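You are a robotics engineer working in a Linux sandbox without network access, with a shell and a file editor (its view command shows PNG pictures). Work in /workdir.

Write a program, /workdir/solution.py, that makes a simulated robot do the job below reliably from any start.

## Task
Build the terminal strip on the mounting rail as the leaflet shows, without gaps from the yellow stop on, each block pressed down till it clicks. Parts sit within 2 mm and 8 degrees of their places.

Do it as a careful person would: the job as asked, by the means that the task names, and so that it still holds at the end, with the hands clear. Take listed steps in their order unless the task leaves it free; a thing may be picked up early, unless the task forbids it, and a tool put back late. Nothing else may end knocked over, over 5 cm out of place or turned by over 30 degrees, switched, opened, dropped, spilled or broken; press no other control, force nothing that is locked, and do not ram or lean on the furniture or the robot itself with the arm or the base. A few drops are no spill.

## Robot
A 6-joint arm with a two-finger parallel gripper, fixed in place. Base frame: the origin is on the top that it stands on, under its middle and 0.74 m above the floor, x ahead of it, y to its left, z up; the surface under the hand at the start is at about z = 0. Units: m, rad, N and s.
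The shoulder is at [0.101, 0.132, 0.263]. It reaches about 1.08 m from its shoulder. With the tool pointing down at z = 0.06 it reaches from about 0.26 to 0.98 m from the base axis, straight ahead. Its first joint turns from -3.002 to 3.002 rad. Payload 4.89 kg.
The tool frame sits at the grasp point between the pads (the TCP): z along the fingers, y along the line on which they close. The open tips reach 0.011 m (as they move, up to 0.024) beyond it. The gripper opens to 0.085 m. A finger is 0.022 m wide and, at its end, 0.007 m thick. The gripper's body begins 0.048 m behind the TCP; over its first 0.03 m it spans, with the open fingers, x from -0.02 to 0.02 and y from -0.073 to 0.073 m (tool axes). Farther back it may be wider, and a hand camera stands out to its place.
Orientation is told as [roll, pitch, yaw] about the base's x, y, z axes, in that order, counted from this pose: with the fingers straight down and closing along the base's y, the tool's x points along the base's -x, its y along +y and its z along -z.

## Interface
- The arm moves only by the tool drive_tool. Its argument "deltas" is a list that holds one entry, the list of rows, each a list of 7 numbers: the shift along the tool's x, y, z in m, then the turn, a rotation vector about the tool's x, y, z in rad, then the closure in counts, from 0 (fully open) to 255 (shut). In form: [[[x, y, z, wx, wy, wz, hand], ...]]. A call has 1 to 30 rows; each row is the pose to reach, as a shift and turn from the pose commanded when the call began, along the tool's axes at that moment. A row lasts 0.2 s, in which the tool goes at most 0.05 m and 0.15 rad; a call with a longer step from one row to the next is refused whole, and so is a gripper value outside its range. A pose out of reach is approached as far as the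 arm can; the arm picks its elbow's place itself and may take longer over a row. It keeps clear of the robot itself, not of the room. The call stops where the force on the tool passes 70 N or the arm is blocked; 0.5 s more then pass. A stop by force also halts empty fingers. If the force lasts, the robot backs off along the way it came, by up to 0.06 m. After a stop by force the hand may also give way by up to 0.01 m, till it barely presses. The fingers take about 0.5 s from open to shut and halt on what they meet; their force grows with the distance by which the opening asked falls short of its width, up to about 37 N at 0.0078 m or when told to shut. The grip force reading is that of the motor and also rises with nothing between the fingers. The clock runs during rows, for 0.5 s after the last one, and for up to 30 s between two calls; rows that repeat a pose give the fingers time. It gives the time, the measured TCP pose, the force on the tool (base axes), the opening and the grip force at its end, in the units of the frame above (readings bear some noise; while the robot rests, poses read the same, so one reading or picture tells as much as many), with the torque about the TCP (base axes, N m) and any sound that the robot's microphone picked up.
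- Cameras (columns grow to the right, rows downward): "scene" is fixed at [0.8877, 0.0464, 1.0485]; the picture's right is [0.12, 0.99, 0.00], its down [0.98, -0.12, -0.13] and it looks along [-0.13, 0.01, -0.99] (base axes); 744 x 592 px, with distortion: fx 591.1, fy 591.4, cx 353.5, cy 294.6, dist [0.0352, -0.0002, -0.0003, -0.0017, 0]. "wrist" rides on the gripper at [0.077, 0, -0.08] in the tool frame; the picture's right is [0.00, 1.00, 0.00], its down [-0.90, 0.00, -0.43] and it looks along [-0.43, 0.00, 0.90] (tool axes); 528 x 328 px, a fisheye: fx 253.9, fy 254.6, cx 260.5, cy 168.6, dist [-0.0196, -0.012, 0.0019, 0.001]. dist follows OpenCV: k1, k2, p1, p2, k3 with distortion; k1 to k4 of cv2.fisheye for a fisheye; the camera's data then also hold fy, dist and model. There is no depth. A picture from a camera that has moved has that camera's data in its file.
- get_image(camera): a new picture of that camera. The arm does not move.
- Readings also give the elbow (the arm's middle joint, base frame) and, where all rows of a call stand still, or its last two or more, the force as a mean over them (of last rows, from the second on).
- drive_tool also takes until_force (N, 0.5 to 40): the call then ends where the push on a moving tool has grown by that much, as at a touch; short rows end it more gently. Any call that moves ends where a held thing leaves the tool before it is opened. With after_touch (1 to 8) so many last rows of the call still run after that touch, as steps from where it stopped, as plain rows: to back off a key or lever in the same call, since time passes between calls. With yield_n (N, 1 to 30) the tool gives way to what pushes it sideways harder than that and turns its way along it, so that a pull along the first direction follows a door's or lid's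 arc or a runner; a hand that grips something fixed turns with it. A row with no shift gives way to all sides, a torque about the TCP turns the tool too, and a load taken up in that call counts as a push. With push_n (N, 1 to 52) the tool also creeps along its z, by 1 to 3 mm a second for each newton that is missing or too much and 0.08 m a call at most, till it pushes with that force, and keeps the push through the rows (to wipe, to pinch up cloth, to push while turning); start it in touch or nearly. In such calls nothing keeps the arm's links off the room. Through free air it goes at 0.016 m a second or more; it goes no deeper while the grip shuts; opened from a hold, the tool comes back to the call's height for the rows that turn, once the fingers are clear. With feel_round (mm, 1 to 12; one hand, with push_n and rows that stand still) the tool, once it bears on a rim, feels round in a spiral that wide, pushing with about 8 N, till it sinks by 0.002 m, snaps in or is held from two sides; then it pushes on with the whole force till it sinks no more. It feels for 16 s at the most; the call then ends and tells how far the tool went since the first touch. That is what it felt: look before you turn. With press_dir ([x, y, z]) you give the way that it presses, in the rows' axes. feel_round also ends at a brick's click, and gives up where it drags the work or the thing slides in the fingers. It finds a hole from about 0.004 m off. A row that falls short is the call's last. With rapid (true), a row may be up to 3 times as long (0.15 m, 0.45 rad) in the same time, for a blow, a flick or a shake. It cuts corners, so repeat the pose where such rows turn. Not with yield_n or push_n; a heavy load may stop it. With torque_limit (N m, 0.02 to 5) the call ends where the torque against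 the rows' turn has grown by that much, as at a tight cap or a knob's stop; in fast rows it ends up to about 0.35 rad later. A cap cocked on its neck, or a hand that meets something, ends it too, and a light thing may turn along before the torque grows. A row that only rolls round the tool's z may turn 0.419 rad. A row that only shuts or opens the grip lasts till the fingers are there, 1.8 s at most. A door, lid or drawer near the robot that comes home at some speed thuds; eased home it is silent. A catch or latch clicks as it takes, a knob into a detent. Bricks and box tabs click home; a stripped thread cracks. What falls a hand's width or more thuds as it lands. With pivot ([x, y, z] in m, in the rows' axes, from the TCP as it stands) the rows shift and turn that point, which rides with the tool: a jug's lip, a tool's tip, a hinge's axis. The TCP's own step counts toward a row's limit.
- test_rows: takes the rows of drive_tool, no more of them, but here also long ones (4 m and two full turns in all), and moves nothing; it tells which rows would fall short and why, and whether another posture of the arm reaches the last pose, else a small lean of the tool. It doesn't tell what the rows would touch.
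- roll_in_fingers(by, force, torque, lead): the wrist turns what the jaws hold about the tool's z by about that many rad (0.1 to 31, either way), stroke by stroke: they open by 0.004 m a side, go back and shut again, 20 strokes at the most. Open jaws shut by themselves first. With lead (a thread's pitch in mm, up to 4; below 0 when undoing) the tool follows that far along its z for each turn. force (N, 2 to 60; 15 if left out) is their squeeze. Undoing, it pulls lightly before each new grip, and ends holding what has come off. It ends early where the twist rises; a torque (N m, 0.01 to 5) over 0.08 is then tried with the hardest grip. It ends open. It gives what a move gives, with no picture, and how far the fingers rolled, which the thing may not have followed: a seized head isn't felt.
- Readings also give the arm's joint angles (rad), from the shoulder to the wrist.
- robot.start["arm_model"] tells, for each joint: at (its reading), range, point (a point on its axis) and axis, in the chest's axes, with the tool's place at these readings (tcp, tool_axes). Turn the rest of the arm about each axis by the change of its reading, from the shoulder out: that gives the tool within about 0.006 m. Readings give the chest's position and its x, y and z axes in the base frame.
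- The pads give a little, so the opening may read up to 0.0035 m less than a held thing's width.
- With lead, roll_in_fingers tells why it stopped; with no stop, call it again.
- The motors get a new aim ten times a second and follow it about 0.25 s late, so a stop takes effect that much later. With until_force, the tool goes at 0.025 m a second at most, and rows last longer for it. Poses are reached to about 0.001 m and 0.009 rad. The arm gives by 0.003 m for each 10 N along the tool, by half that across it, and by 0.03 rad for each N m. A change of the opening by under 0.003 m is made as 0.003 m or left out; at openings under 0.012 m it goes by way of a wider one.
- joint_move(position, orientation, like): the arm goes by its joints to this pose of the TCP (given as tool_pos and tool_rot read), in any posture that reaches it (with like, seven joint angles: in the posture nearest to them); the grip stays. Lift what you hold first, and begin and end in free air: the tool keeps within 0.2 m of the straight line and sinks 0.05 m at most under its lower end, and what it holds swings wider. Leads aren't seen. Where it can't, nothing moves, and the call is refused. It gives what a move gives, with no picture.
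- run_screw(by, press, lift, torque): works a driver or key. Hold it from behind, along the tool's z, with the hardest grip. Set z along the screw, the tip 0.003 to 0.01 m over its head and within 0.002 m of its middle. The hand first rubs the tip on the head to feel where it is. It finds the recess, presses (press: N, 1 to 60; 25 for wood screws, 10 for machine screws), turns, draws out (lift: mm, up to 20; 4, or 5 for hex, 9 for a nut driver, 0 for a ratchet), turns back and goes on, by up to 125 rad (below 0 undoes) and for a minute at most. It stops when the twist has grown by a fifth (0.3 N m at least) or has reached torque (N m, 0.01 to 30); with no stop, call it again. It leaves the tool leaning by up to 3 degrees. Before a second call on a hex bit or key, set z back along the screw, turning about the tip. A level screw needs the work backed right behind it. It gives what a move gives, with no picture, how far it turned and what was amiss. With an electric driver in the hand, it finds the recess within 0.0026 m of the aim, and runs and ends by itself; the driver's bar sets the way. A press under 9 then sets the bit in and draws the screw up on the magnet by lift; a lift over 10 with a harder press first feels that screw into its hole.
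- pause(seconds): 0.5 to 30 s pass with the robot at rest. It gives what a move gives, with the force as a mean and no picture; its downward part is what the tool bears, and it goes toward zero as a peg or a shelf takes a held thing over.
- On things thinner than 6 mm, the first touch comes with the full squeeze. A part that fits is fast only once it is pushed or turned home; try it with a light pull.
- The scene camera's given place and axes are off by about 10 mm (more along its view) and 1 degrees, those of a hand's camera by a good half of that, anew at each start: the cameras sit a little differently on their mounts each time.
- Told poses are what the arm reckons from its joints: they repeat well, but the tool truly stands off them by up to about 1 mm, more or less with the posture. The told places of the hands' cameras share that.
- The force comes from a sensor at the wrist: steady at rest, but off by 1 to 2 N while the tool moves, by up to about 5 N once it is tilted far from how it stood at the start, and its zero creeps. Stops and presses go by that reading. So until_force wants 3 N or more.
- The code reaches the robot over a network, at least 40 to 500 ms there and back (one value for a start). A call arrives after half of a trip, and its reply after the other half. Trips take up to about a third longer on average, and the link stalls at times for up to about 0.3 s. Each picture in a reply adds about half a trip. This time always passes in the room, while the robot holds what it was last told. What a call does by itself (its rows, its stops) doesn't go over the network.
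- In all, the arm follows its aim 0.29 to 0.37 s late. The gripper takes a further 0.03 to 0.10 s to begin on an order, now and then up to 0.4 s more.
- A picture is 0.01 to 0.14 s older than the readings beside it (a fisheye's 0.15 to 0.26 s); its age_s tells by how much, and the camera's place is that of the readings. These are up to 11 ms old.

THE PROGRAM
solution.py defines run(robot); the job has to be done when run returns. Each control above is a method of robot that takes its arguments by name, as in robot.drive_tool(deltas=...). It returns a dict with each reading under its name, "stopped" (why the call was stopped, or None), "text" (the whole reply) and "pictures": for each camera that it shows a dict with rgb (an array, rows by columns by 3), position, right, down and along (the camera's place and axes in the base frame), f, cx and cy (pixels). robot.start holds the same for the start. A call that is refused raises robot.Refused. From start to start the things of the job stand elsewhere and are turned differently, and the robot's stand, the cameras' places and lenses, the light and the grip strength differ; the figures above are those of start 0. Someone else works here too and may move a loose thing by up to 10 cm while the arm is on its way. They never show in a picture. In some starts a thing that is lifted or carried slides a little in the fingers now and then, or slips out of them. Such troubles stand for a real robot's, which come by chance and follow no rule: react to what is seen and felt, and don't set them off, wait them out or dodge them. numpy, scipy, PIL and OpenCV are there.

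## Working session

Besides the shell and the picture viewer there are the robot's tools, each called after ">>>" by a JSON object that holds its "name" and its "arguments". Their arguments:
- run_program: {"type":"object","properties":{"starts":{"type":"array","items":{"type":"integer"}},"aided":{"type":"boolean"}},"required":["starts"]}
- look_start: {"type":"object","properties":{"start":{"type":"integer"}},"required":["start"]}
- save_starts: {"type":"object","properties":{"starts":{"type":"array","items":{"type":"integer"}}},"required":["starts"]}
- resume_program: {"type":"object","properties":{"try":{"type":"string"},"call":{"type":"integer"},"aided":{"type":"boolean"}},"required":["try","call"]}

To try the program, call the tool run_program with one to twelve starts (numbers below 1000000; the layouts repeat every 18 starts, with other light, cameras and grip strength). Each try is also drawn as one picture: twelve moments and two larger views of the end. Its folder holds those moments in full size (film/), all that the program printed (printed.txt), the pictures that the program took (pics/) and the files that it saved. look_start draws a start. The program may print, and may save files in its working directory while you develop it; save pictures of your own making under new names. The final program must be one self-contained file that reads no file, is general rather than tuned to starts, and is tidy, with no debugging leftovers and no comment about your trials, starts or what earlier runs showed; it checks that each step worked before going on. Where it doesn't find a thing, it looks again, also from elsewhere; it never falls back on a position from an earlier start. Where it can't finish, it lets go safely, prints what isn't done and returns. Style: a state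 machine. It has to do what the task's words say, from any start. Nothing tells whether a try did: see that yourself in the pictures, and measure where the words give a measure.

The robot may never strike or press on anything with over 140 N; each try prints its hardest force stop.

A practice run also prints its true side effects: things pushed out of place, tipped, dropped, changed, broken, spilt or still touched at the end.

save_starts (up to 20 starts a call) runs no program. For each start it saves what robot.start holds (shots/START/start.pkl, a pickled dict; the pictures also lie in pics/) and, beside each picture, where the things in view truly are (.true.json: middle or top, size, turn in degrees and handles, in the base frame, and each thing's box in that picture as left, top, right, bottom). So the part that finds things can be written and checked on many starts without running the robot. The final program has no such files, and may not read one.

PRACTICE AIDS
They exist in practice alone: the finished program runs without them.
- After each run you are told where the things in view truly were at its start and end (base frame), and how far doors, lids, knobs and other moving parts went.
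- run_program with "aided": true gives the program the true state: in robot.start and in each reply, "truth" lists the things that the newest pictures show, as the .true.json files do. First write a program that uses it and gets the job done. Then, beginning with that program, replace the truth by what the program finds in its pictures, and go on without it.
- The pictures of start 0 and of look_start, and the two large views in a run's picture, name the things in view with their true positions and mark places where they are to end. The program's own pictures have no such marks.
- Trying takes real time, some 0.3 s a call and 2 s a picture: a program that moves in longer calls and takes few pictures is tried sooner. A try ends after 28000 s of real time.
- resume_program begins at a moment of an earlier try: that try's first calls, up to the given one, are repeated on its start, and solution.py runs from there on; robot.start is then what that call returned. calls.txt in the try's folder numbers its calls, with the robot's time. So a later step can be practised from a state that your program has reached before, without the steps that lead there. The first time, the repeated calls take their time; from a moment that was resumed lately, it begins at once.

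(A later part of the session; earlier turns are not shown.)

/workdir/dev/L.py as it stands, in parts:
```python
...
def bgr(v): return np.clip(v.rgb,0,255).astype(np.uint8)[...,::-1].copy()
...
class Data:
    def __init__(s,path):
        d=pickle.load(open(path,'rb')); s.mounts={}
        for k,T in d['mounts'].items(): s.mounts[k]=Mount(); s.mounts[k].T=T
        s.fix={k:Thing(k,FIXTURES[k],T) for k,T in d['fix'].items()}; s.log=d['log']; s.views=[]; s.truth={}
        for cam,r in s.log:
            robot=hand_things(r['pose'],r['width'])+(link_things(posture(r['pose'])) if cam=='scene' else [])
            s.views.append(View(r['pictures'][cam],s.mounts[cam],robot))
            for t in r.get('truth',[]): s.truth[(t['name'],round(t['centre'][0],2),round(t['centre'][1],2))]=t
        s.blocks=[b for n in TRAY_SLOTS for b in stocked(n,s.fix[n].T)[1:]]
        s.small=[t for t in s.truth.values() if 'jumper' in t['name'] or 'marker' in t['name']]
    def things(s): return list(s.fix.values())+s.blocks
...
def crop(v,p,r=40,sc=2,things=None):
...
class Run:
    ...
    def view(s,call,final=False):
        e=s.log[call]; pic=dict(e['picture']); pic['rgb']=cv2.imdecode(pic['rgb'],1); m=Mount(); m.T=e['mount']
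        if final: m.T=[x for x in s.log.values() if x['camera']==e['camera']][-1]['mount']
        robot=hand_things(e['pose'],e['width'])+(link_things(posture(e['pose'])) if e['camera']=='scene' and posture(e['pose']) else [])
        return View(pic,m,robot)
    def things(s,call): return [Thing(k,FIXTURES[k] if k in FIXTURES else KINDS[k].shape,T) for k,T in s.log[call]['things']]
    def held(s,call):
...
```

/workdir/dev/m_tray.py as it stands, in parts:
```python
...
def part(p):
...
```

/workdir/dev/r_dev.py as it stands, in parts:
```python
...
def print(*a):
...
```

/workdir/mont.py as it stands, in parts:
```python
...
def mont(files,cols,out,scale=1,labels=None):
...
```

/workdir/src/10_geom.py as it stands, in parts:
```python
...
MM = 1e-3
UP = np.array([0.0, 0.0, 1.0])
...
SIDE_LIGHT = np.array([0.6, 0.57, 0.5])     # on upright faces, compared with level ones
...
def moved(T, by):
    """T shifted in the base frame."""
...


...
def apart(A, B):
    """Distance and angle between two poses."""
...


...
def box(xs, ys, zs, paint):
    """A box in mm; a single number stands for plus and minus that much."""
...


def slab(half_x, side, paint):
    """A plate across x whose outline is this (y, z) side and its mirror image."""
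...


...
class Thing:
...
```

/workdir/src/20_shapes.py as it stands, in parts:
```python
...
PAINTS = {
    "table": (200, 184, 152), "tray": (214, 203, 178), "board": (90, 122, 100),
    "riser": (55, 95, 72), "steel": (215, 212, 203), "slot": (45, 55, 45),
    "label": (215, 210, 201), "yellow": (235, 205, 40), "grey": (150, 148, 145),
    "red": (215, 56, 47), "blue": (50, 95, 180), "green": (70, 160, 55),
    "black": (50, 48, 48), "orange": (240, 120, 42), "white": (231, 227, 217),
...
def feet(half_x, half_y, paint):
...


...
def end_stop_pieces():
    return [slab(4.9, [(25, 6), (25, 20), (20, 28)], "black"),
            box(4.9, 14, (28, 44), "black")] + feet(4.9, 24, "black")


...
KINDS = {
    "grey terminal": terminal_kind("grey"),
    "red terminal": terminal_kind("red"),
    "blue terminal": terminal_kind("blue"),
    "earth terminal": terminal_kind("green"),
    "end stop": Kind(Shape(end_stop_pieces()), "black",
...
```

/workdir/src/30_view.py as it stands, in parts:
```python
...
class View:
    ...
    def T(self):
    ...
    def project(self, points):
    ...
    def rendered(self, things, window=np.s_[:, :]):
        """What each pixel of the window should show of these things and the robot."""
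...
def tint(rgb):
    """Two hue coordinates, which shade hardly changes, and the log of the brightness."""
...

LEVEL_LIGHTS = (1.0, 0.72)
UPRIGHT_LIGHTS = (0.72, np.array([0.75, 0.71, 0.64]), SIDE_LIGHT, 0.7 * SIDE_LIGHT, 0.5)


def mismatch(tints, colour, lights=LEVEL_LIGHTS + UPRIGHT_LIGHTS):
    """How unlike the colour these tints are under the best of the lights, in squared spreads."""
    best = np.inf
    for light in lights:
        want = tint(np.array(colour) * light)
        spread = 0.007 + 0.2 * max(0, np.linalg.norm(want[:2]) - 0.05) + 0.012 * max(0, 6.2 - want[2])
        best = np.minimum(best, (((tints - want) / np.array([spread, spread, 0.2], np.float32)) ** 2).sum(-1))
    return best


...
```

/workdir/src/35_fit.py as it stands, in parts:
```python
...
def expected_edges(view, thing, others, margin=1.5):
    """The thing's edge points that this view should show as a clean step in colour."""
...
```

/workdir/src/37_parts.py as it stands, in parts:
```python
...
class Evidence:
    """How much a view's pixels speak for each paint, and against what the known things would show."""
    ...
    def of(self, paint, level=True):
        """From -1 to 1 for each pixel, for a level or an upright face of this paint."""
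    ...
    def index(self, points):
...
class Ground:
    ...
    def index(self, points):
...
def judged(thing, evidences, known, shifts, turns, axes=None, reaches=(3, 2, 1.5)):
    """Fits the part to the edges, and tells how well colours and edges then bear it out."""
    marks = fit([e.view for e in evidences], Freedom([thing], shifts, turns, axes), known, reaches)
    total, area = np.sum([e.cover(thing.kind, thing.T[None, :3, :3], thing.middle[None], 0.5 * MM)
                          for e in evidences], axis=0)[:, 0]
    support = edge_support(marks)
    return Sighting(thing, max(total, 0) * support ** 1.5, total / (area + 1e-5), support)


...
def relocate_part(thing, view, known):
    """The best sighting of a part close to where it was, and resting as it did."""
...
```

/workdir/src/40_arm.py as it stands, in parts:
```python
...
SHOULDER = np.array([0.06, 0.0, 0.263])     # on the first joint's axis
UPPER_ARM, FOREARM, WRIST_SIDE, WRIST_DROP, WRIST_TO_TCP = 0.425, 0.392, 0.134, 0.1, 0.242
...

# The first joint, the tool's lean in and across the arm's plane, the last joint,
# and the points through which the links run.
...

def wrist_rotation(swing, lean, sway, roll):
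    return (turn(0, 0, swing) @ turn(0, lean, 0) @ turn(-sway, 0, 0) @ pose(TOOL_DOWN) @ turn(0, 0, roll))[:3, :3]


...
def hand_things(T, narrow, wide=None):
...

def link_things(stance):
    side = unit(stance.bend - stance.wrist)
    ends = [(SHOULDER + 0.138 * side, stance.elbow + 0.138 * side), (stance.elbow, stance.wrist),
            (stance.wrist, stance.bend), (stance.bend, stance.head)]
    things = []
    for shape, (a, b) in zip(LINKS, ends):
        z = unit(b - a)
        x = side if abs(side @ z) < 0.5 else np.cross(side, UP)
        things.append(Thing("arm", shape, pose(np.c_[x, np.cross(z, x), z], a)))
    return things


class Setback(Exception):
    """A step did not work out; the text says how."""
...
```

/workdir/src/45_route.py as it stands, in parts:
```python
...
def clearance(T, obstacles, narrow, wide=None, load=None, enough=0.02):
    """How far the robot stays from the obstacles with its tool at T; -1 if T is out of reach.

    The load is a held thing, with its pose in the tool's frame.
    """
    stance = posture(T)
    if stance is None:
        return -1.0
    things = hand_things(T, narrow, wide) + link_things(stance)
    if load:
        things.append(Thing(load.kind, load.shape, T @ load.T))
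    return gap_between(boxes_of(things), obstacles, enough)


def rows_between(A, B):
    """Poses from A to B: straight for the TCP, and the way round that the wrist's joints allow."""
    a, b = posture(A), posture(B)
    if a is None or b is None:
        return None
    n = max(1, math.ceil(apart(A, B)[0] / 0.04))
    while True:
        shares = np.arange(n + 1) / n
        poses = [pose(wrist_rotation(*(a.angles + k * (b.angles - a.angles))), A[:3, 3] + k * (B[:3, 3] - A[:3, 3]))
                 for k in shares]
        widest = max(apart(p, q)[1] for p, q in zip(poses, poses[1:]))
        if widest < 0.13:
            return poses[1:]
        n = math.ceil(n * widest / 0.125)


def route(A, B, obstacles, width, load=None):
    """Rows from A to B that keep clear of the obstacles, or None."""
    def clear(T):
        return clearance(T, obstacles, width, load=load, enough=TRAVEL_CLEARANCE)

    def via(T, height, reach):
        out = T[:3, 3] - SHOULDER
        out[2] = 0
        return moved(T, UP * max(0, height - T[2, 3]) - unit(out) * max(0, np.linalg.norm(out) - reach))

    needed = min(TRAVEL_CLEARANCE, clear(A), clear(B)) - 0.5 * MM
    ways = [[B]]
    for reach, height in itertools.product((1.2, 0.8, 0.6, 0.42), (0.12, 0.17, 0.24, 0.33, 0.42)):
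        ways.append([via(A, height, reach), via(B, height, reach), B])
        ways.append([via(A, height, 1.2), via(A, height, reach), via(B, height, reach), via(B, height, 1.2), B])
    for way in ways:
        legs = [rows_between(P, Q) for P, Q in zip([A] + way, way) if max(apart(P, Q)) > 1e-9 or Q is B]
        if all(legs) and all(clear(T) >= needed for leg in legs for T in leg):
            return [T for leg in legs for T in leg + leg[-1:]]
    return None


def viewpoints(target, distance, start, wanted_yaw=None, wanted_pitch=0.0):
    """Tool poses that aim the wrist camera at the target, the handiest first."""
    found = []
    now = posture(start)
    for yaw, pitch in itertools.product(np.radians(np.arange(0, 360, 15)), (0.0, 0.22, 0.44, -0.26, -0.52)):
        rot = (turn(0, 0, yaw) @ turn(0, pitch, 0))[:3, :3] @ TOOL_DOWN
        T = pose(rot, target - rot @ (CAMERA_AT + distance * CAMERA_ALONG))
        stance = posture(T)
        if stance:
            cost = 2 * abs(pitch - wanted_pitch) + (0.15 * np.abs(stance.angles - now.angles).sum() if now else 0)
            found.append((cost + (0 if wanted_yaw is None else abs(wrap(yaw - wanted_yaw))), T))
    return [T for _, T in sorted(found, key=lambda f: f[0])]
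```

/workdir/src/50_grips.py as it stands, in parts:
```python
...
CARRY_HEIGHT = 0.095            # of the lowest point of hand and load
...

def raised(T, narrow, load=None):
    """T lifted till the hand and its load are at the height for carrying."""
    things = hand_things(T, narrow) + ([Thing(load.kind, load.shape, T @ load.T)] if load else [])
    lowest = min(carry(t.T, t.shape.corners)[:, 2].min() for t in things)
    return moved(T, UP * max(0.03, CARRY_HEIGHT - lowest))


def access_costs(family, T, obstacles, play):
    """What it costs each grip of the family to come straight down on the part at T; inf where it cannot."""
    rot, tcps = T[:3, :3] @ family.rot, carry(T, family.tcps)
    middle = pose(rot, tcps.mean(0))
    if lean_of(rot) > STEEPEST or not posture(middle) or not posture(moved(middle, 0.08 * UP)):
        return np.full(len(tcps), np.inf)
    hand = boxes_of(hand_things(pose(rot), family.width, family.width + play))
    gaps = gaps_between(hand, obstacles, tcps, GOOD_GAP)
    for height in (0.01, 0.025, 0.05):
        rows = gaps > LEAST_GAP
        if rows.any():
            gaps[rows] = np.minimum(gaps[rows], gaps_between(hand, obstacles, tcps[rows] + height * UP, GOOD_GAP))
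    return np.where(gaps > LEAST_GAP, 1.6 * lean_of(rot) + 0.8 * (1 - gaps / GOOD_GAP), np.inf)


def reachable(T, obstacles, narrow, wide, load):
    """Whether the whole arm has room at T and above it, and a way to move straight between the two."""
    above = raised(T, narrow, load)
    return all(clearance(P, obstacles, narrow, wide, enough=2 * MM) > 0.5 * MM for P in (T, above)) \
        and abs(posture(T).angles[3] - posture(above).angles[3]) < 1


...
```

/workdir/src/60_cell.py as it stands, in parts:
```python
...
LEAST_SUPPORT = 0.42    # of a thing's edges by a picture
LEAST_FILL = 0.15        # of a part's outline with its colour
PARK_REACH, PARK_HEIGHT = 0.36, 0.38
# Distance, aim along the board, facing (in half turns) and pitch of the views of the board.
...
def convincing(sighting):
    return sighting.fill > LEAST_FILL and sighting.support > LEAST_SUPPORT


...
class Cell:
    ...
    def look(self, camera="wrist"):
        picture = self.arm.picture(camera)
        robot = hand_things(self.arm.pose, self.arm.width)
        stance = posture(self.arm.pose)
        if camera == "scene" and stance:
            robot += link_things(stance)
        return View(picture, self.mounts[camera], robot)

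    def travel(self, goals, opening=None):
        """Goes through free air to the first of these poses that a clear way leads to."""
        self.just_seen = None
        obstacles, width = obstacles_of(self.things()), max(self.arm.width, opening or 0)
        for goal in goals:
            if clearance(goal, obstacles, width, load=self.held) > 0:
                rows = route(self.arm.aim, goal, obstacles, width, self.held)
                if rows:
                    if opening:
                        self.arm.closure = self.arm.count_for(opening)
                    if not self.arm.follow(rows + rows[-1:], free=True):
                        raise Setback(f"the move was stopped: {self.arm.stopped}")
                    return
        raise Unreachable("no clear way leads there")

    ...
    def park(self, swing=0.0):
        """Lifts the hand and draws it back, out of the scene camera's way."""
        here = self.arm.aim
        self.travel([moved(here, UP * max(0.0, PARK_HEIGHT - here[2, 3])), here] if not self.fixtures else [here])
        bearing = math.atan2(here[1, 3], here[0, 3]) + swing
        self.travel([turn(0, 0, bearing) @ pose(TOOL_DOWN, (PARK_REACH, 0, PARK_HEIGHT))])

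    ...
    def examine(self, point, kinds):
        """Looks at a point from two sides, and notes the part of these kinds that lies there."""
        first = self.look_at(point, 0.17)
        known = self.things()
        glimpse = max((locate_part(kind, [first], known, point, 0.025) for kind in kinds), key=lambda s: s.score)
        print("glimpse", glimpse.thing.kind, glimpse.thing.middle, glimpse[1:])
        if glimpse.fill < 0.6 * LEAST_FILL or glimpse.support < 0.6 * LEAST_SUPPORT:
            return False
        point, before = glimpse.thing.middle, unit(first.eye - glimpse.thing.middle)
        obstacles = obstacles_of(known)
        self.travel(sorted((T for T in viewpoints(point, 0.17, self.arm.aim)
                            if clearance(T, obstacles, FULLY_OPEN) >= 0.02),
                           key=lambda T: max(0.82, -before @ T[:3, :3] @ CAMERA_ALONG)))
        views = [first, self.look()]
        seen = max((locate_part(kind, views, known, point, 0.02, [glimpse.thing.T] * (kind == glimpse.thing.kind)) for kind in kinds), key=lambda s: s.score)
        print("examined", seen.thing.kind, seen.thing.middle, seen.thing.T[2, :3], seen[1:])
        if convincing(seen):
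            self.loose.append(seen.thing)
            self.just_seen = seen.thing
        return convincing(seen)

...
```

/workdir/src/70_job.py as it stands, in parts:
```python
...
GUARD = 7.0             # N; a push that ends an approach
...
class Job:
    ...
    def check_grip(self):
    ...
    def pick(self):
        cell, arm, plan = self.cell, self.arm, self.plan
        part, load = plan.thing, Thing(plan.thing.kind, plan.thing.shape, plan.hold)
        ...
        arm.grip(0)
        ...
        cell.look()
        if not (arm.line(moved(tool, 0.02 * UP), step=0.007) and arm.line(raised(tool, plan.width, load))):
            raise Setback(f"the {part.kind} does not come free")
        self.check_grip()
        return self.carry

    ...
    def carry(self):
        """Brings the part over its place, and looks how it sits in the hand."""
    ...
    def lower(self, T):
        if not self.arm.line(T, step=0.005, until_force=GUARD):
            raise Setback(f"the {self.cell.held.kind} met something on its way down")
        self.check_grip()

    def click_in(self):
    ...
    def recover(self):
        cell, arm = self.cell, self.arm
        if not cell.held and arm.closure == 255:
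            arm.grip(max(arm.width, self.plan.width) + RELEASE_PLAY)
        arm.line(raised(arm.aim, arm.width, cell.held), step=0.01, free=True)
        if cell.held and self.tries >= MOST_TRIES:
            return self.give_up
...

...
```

```bash
cd /workdir; awk '{n=substr($1,2)+0} (n>=243&&n<=262)||(n>=303&&n<=316)' runs/018_start4/log.txt | grep -v STATE| cut -c1-200; echo; awk '{n=substr($1,2)+0} (n>=106&&n<=120)||(n>=313&&n<=320)' runs/018_start5/log.txt | cut -c1-200; grep -A7 "plan white" runs/018_start2/log.txt | cut -c1-150
```

```text
#245    TRUTH blue terminal [0.528, 0.33, 0.046] -135 0
#245 inspect earth terminal [ 0.203 -0.372 -0.003] 0.00331 0.000438 0.666 0.741
#245 plan earth terminal 28.4 [13.87  0.   57.85] 0.263 0.263 3.01 [0.521 0.322 0.021]
#248 gripped 27.9 [-0.46 -0.06  0.31]
#249    INHAND earth terminal [-0.4 -1.2 -0.2] tilt 0 0
#251    reply 387 ['stopped in row 4: the held thing left the tool; the commanded pose is now the measured one'] F [-0.9, -0.5, -0.8] w 0
#251 Setback: the earth terminal does not come free
#253 Setback: the earth terminal is not between the jaws
#257    TRUTH earth terminal [0.778, 0.618, 0.033] -106 23
#257 hint green 0.0929 [0.571 0.373 0.096]
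#259 glimpse earth terminal [0.562 0.352 0.095] 0 -0.47 0.277
#262 hint green 0.497 [0.781 0.621 0.043]
#305 inspect end stop [1.4  0.46 0.  ] 0.0207 3.79e-05 0.1 0.638
#305 Setback: the end stop is not where it was
#308 hint black 0.368 [0.796 0.631 0.037]
#310 glimpse end stop [0.799 0.63  0.03 ] 0.000338 0.746 0.62
#312 examined end stop [0.799 0.629 0.03 ] [ 0.001 -0.001  1.   ] 0.00086 0.751 0.659
#312 plan end stop 28 [13.87  0.   52.62] 0.261 0.263 3.13 [0.513 0.314 0.021]
#315 gripped 27.9 [-0.06  0.07  0.76]
#316    INHAND end stop [-1.8 -1.1 -0.5] tilt 3 0

#106 STATE choose
#106 STATE inspect
#108 inspect grey terminal [ 0.653  0.146 -0.   ] 0.00376 3e-06 0.00667 0.597
#108 Setback: the grey terminal is not where it was
#108 STATE recover
#109 STATE choose
#109 STATE search
#111 hint grey 0.155 [ 0.553 -0.814  0.028]
#113 glimpse grey terminal [ 0.554 -0.816  0.032] 0.000162 0.393 0.724
#115 examined grey terminal [ 0.554 -0.816  0.032] [-0.001  0.001  1.   ] 0.000104 0.119 0.661
#115 hint grey 0.0959 [ 0.437 -0.864  0.06 ]
#117 glimpse grey terminal [ 0.476 -0.877  0.076] 0 -0.472 0.15
#120 hint grey 0.302 [ 0.1   -0.191  0.018]
#313 STATE choose
#313 STATE inspect
#315 inspect end stop [ 0.521 -0.172 -0.001] 0.000661 1.62e-05 0.048 0.627
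#315 Setback: the end stop is not where it was
#315 STATE recover
#316 STATE choose
#316 STATE search
#318 hint black 0.305 [ 0.44  -0.871  0.027]
#318 Setback: no clear way leads there
#318 STATE recover
#319 STATE choose
#319 STATE search
#319 Setback: no clear way leads there
#319 STATE recover
#320    reply 646 ['out of reach, approached as far as the arm can: row 3 (row 3: joint 3 at its end (1 is at the shoulder); short by 0.011 m and 0.0 rad)'] F [-0.4, 0.5, -1.4] w 0.0853
#320 STATE choose
#320 STATE search
#320 Setback: no clear way leads there
#320 STATE recover
#319 plan white marker 9 [ 0.   -0.   46.44] 0.00161 0.00157 1.29 [ 0.558 -0.34   0.053]
#322 gripped 9.2 [-0.13 -0.39  0.7 ]
#323    INHAND white group marker [-0.6  0.3 -0.5] tilt 1 0
#325 STATE carry
#327    INHAND white group marker [-1.2  0.7  0.1] tilt 1 0
#327 held white marker [-8.06 -0.01 16.24] [ 0.001  0.117 -0.003] 3.48e-05 0.328 0.44
#327 STATE plug_in
#330 push 1.5 [-0.73  0.76  5.32] [ 0.174 -0.305  0.093] False
```

```bash
cd /workdir; cat > dev/t.py <<'EOF'
from L import *
def im(f): return cv2.cvtColor(np.clip(128+127*f,0,255).astype(np.uint8),cv2.COLOR_GRAY2BGR)
rows=[]
for name,call,p in (('018_start5',108,[0.555,-0.816,0.033]),('018_start5',315,[0.463,-0.868,0.03]),('018_start4',305,[0.798,0.628,0.03])):
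    r=Run(name); v=r.view(call); th=r.things(call)
    g=min(th[4:],key=lambda t:np.linalg.norm(t.middle-p)); paint=KINDS[g.kind].paint
    known=[t for t in th if t is not g]
    e=Evidence(v,known)
    c=np.rint(v.project(g.middle)).astype(int); w=np.s_[c[1]-60:c[1]+60,c[0]-70:c[0]+70]
    rows.append(np.hstack([bgr(v)[w],im(e.of(paint,True))[w],im(e.of(paint,False))[w],im(e.expected/6-1)[w]]))
    h=v.rendered([g]+known); print(name,call,g.kind)
    for k in range(3):
      for lev in (1,0):
        m=cv2.erode(((h.thing==0)&(h.piece==k)&((h.normal[...,2]>0.5)==lev)).astype(np.uint8),np.ones((3,3)))>0
        if m.sum()>5: print(k,lev,m.sum(),np.median(v.rgb[m],0),np.array2string(np.median(tint(v.rgb[m]),0),precision=3))
cv2.imwrite('v/a.png',cv2.resize(np.vstack(rows),None,fx=2,fy=2,interpolation=cv2.INTER_CUBIC))
EOF
python dev/t.py
```

```text
018_start5 108 grey terminal
0 1 160 [145.81 136.61 121.85] [0.009 0.029 6.133]
0 0 283 [126.11 122.67 103.6 ] [0.01  0.045 6.024]
1 1 171 [153.69 150.55 135.87] [0.007 0.028 6.215]
1 0 102 [151.72 145.9  123.98] [0.012 0.046 6.178]
2 1 68 [33.5  34.38 30.57] [-0.002  0.024  5.063]
018_start5 315 end stop
0 1 230 [52.91 51.01 45.68] [0.011 0.018 5.341]
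0 0 171 [75.73 69.23 54.82] [0.025 0.056 5.559]
1 1 559 [52.43 51.01 48.17] [0.004 0.007 5.355]
1 0 110 [79.61 72.87 58.97] [0.025 0.051 5.607]
018_start4 305 end stop
0 1 276 [79.46 73.6  66.56] [0.017 0.016 5.632]
0 0 307 [65.18 58.88 47.67] [0.028 0.05  5.445]
1 1 688 [62.5  58.88 56.66] [0.018 0.009 5.478]
1 0 222 [58.04 53.36 44.97] [0.024 0.037 5.381]
```

View /workdir/v/a.png

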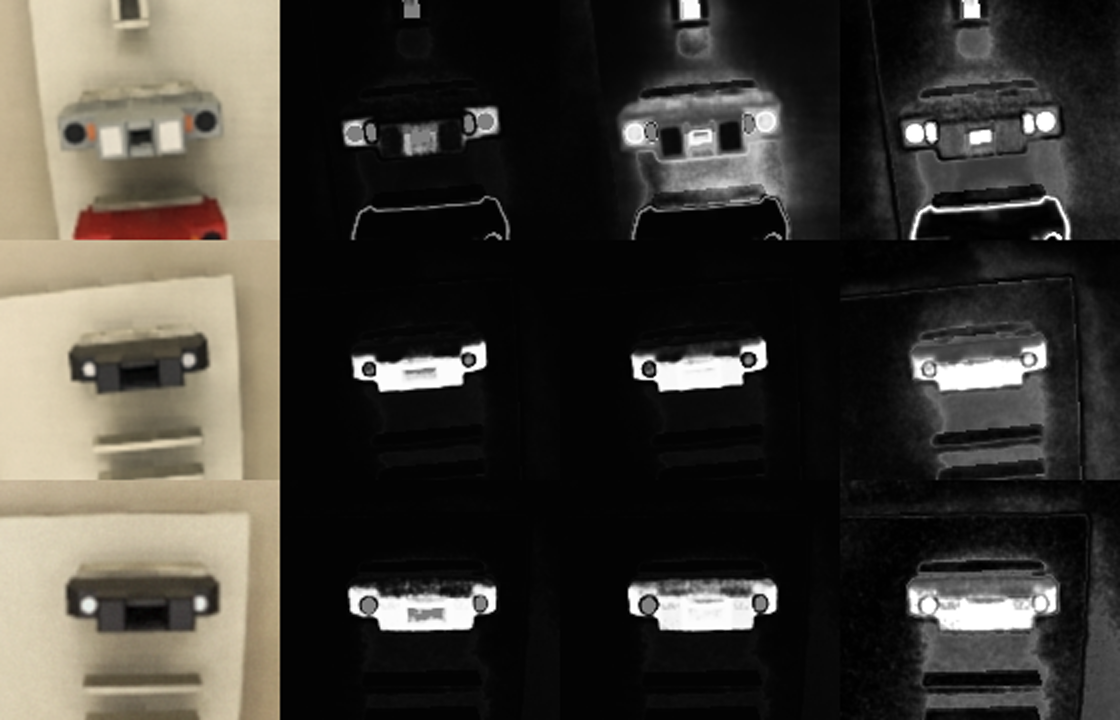

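```bash
cd /workdir; python - <<'EOF'
p='src/30_view.py'; s=open(p).read()
s=s.replace('''LEVEL_LIGHTS = (1.0, 0.72)
UPRIGHT_LIGHTS = (0.72, np.array([0.75, 0.71, 0.64]), SIDE_LIGHT, 0.7 * SIDE_LIGHT, 0.5)
''','''# Lights, each a factor on the paint's colour and the share of the table's colour that the face mirrors.
LEVEL_LIGHTS = ((1.0, 0), (0.72, 0))
UPRIGHT_LIGHTS = ((0.72, 0), (np.array([0.75, 0.71, 0.64]), 0), (SIDE_LIGHT, 0), (0.7 * SIDE_LIGHT, 0), (0.5, 0),
                  (SIDE_LIGHT, 0.08), (SIDE_LIGHT, 0.2))
''')
s=s.replace('''    for light in lights:
        want = tint(np.array(colour) * light)
''','''    for light, gloss in lights:
        want = tint(np.array(colour) * light + np.array(PAINTS["table"]) * gloss)
''')
open(p,'w').write(s)
p='src/20_shapes.py'; s=open(p).read()
s=s.replace('''    return [slab(4.9, [(25, 6), (25, 20), (20, 28)], "black"),
            box(4.9, 14, (28, 44), "black")] + feet(4.9, 24, "black")''','''    return [slab(4.9, [(25, 6), (25, 20), (20, 28)], "black"),
            box(4.9, 14, (28, 44), "black")] + feet(4.9, 24, "black")''')
open(p,'w').write(s)
EOF
cat > dev/t_conv.py <<'EOF'
from L import *
import re,collections
pos=collections.defaultdict(list); neg=collections.defaultdict(list); rng=np.random.default_rng(0)
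for name in sys.argv[1:]:
    r=Run(name)
    for line in open(r.dir+'/log.txt'):
        m=re.match(r'#(\d+) inspect ([a-z ]+) \[',line)
        if not m: continue
        call=int(m[1]); v=r.view(call); th=r.things(call)
        g=min([t for t in th if t.kind==m[2]],key=lambda t:np.linalg.norm(v.project(t.middle)-v.K[:2,2]))
        known=[t for t in th if t is not g]
        s=relocate_part(g,v,known); pos[KINDS[g.kind].paint+g.kind[-3:]].append((s.fill,s.support))
        for k in range(2):
            a=rng.uniform(0,6.3); T=moved(g.T,rng.uniform(0.012,0.06)*np.array([np.cos(a),np.sin(a),0]))
            h=Thing(g.kind,g.shape,T); s=relocate_part(h,v,known)
            if np.linalg.norm(s.thing.middle-h.middle)<0.004: neg[KINDS[g.kind].paint+g.kind[-3:]].append((s.fill,s.support))
for k in pos:
    P=np.array(pos[k]); Nn=np.array(neg[k]).reshape(-1,2)
    print(k,len(P),'pos min',P.min(0),'median',np.median(P,0),'| neg',len(Nn),Nn[np.argsort(-Nn[:,1])[:3]].round(2).tolist())
EOF
python dev/t_conv.py 018_start2 018_start3 018_start4 018_start5
```

```text
blacktop 8 pos min [0.47 0.63] median [0.77 0.68] | neg 13 [[-0.93, 0.25], [-0.94, 0.16], [-0.88, 0.16]]
greynal 12 pos min [0.13 0.6 ] median [0.42 0.74] | neg 18 [[-0.26, 0.22], [-0.67, 0.17], [-0.76, 0.17]]
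greennal 9 pos min [0.67 0.74] median [0.72 0.79] | neg 16 [[-0.54, 0.12], [-0.51, 0.11], [-0.83, 0.11]]
orangeate 4 pos min [0.9  0.65] median [0.9  0.66] | neg 7 [[-0.65, 0.09], [-0.96, 0.06], [-0.77, 0.05]]
rednal 8 pos min [0.67 0.67] median [0.74 0.72] | neg 9 [[-0.95, 0.14], [-0.82, 0.1], [-0.89, 0.08]]
bluenal 8 pos min [0.67 0.65] median [0.73 0.71] | neg 13 [[-0.53, 0.13], [-0.95, 0.13], [-0.37, 0.12]]
redper 6 pos min [0.79 0.77] median [0.82 0.82] | neg 6 [[-0.77, 0.21], [-0.88, 0.03], [-0.87, 0.01]]
whiteker 3 pos min [0.5  0.63] median [0.61 0.73] | neg 6 [[-0.84, 0.07], [-0.76, 0.04], [-0.83, 0.03]]
yellowker 3 pos min [0.93 0.71] median [0.94 0.85] | neg 2 [[-0.95, 0.02], [-0.96, 0.01]]
```

```bash
cd /workdir; cat > dev/t.py <<'EOF'
from L import *
r=Run('018_start2'); ims=[]; seen=set()
calls=[c for c,e in r.log.items() if e['held']]
for c in calls[1::2]:
    v=r.view(c); h=r.held(c); tool=r.log[c]['pose']
    if h.kind in seen or h.kind in('blue terminal','red terminal'): continue
    seen.add(h.kind); t0=Thing(h.kind,h.shape,tool@h.T)
    a=crop(v,t0.middle,64,3); a=(255*(a/255.)**0.7).astype(np.uint8)
    off=np.rint(v.project(t0.middle)).astype(int)-64
    P=carry(t0.T,t0.shape.points); rows,px,n,st=expected_edges(v,t0,r.things(c))
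    for p in (px-off+0.5)*3-0.5: cv2.circle(a,tuple(np.rint(p).astype(int)),1,(255,0,255),-1)
    hh=v.rendered([t0]); m=((hh.thing>0)*255).astype(np.uint8); m=cv2.copyMakeBorder(m,64,64,64,64,0)[off[1]+64:off[1]+192,off[0]+64:off[0]+192]
    m=cv2.resize(m,None,fx=3,fy=3,interpolation=cv2.INTER_NEAREST); a[cv2.Canny(m,50,100)>0]=(0,255,0)
    ims.append(a)
mont(ims,4,'v/a.png')
EOF
python dev/t.py
```

```text
(no output)
```

View /workdir/v/a.png

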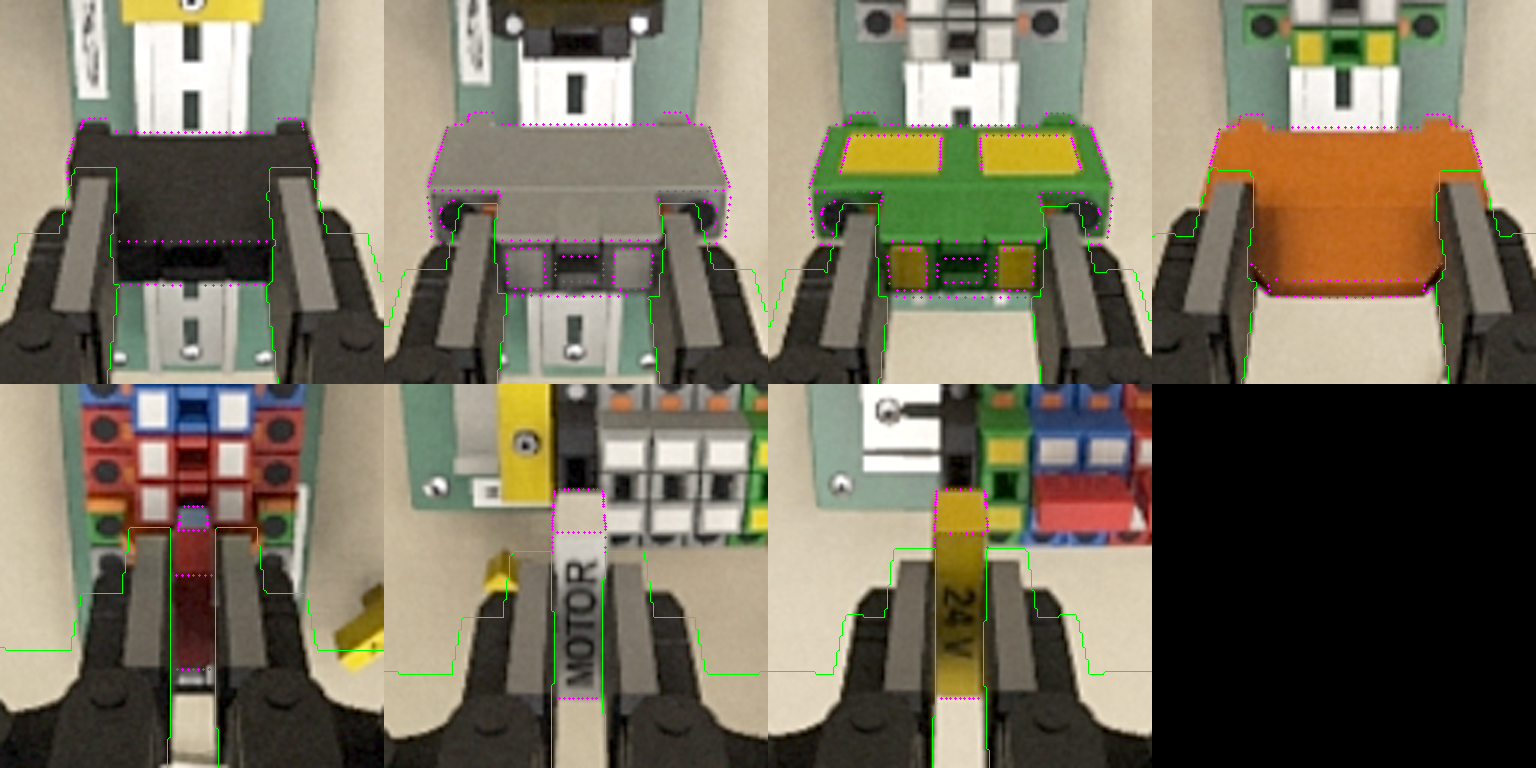

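```bash
cd /workdir; python - <<'EOF'
p='src/40_arm.py'; s=open(p).read()
a=s.index("# The first joint, the tool's lean"); b=s.index("def wrist_rotation")
s=s[:a]+'''# The first joint, the tool's lean in and across the arm's plane, and the last joint; the points
# through which the links run; and how far (rad) the joints are inside their comfortable ranges.
Posture = namedtuple("Posture", "angles elbow wrist bend head spare")


def posture(T):
    """The elbow-up posture that puts the tool at T, or comes nearest to that."""
    x, z = T[:3, 0], T[:3, 2]
    head = T[:3, 3] - WRIST_TO_TCP * z
    dx, dy, _ = head - SHOULDER
    radius = math.hypot(dx, dy)
    swing = math.atan2(dy, dx) - math.asin(WRIST_SIDE / max(radius, WRIST_SIDE))
    out, side = np.array([[math.cos(swing), math.sin(swing), 0], [-math.sin(swing), math.cos(swing), 0]])
    lean, sway = math.atan2(-z @ out, -z[2]), -math.asin(np.clip(z @ side, -1, 1))
    back = math.sin(lean) * UP - math.cos(lean) * out
    bend = head + WRIST_DROP * back
    wrist = bend - WRIST_SIDE * side
    roll = math.atan2(x @ np.cross(z, back), x @ back)
    ahead, above = (wrist - SHOULDER) @ out, wrist[2] - SHOULDER[2]
    fold = math.acos(np.clip((ahead ** 2 + above ** 2 - UPPER_ARM ** 2 - FOREARM ** 2) / (2 * UPPER_ARM * FOREARM), -1, 1))
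    rise = math.atan2(ahead, above) - math.atan2(FOREARM * math.sin(fold), UPPER_ARM + FOREARM * math.cos(fold))
    elbow = SHOULDER + UPPER_ARM * (math.sin(rise) * out + math.cos(rise) * UP)
    spare = min(5 * (radius - 0.24), 2.8 - abs(swing), fold - 0.27, 2.65 - fold,
                1.5 - abs(rise + fold - lean - 1.6), 1.15 - abs(sway), 2.96 - abs(roll))
    return Posture(np.array([swing, lean, sway, roll]), elbow, wrist, bend, head, spare)


def in_reach(T):
    return posture(T).spare >= 0


'''+s[b:]
s=s.replace('''def link_things(stance):
''','''def link_things(T):
    stance = posture(T)
''')
open(p,'w').write(s)

p='src/45_route.py'; s=open(p).read()
s=s.replace('''    """How far the robot stays from the obstacles with its tool at T; -1 if T is out of reach.

    The load is a held thing, with its pose in the tool's frame.
    """
    stance = posture(T)
    if stance is None:
        return -1.0
    things = hand_things(T, narrow, wide) + link_things(stance)
''','''    """How far the robot stays from the obstacles with its tool at T.

    The load is a held thing, with its pose in the tool's frame.
    """
    things = hand_things(T, narrow, wide) + link_things(T)
''')
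s=s.replace('''    if a is None or b is None:
        return None
''','')
s=s.replace('''    ways = [[B]]
''','''    spare = min(0.0, posture(A).spare) - 0.03
    ways = [[B]]
''')
s=s.replace('''        legs = [rows_between(P, Q) for P, Q in zip([A] + way, way) if max(apart(P, Q)) > 1e-9 or Q is B]
        if all(legs) and all(clear(T) >= needed for leg in legs for T in leg):
            return [T for leg in legs for T in leg + leg[-1:]]
''','''        if all(posture(T).spare > spare for T in way):
            legs = [rows_between(P, Q) for P, Q in zip([A] + way, way) if max(apart(P, Q)) > 1e-9 or Q is B]
            if all(posture(T).spare > spare and clear(T) >= needed for leg in legs for T in leg):
                return [T for leg in legs for T in leg + leg[-1:]]
''')
s=s.replace('''        if stance:
            cost = 2 * abs(pitch - wanted_pitch) + (0.15 * np.abs(stance.angles - now.angles).sum() if now else 0)
''','''        if stance.spare >= 0:
            cost = 2 * abs(pitch - wanted_pitch) + 0.15 * np.abs(stance.angles - now.angles).sum()
''')
open(p,'w').write(s)

p='src/50_grips.py'; s=open(p).read()
s=s.replace("not posture(middle) or not posture(moved(middle, 0.08 * UP))","not in_reach(middle) or not in_reach(moved(middle, 0.08 * UP))")
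s=s.replace("all(clearance(P, obstacles, narrow, wide, enough=2 * MM) > 0.5 * MM for P in (T, above))","all(in_reach(P) and clearance(P, obstacles, narrow, wide, enough=2 * MM) > 0.5 * MM for P in (T, above))")
s=s.replace('''def raised(T, narrow, load=None):
    """T lifted till the hand and its load are at the height for carrying."""''','''def raised(T, narrow, load=None, least=0.03):
    """T lifted till the hand and its load are at the height for carrying, and by so much at least."""''')
s=s.replace("max(0.03, CARRY_HEIGHT - lowest)","max(least, CARRY_HEIGHT - lowest)")
open(p,'w').write(s)

p='src/60_cell.py'; s=open(p).read()
s=s.replace('''        stance = posture(self.arm.pose)
        if camera == "scene" and stance:
            robot += link_things(stance)
''','''        if camera == "scene":
            robot += link_things(self.arm.pose)
''')
s=s.replace("if clearance(goal, obstacles, width, load=self.held) > 0:","if posture(goal).spare > -0.02 and clearance(goal, obstacles, width, load=self.held) > 0:")
s=s.replace('''        self.travel([moved(here, UP * max(0.0, PARK_HEIGHT - here[2, 3])), here] if not self.fixtures else [here])
''','''        if "leaflet" not in self.fixtures:
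            self.travel([moved(here, UP * max(0.0, PARK_HEIGHT - here[2, 3])), here])
''')
s=s.replace("LEAST_FILL = 0.15        # of a part's outline with its colour\n","")
s=s.replace("LEAST_FILL = 0.15 ","#X").replace("sighting.fill > LEAST_FILL and","sighting.fill > 0 and").replace("glimpse.fill < 0.6 * LEAST_FILL or glimpse.support < 0.6 * LEAST_SUPPORT","glimpse.fill < 0 or glimpse.support < 0.6 * LEAST_SUPPORT")
open(p,'w').write(s)
p='src/37_parts.py'; s=open(p).read()
s=s.replace("max(total, 0) * support ** 1.5","max(total + 0.15 * area, 0) * support ** 1.5")
open(p,'w').write(s)
p='src/70_job.py'; s=open(p).read()
s=s.replace("        arm.line(raised(arm.aim, arm.width, cell.held), step=0.01, free=True)\n","        arm.line(raised(arm.aim, arm.width, cell.held, least=0), step=0.01, free=True)\n")
s=s.replace('''        if not (arm.line(moved(tool, 0.02 * UP), step=0.007) and arm.line(raised(tool, plan.width, load))):
            raise Setback(f"the {part.kind} does not come free")
        self.check_grip()
''','''        lifted = arm.line(moved(tool, 0.02 * UP), step=0.007) and arm.line(raised(tool, plan.width, load))
        self.check_grip()
        if not lifted:
            raise Setback(f"the {part.kind} does not come free")
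''')
s=s.replace('''        if not self.arm.line(T, step=0.005, until_force=GUARD):
            raise Setback(f"the {self.cell.held.kind} met something on its way down")
        self.check_grip()
''','''        arrived = self.arm.line(T, step=0.005, until_force=GUARD)
        self.check_grip()
        if not arrived:
            raise Setback(f"the {self.cell.held.kind} met something on its way down")
''')
s=s.replace('''        cell, arm = self.cell, self.arm
        if not cell.held and arm.closure == 255:''','''        cell, arm = self.cell, self.arm
        if cell.held:
            with contextlib.suppress(Setback):
                self.check_grip()
        if not cell.held and arm.closure == 255:''')
open(p,'w').write(s)
p='dev/L.py'; s=open(p).read()
s=s.replace("link_things(posture(r['pose']))","link_things(r['pose'])").replace("link_things(posture(e['pose'])) if e['camera']=='scene' and posture(e['pose'])","link_things(e['pose']) if e['camera']=='scene'")
open(p,'w').write(s)
EOF
grep -n "LEAST_FILL\|#X" src/*.py; ./build.sh dev/r_dev.py
```

```text
1897 solution.py
```

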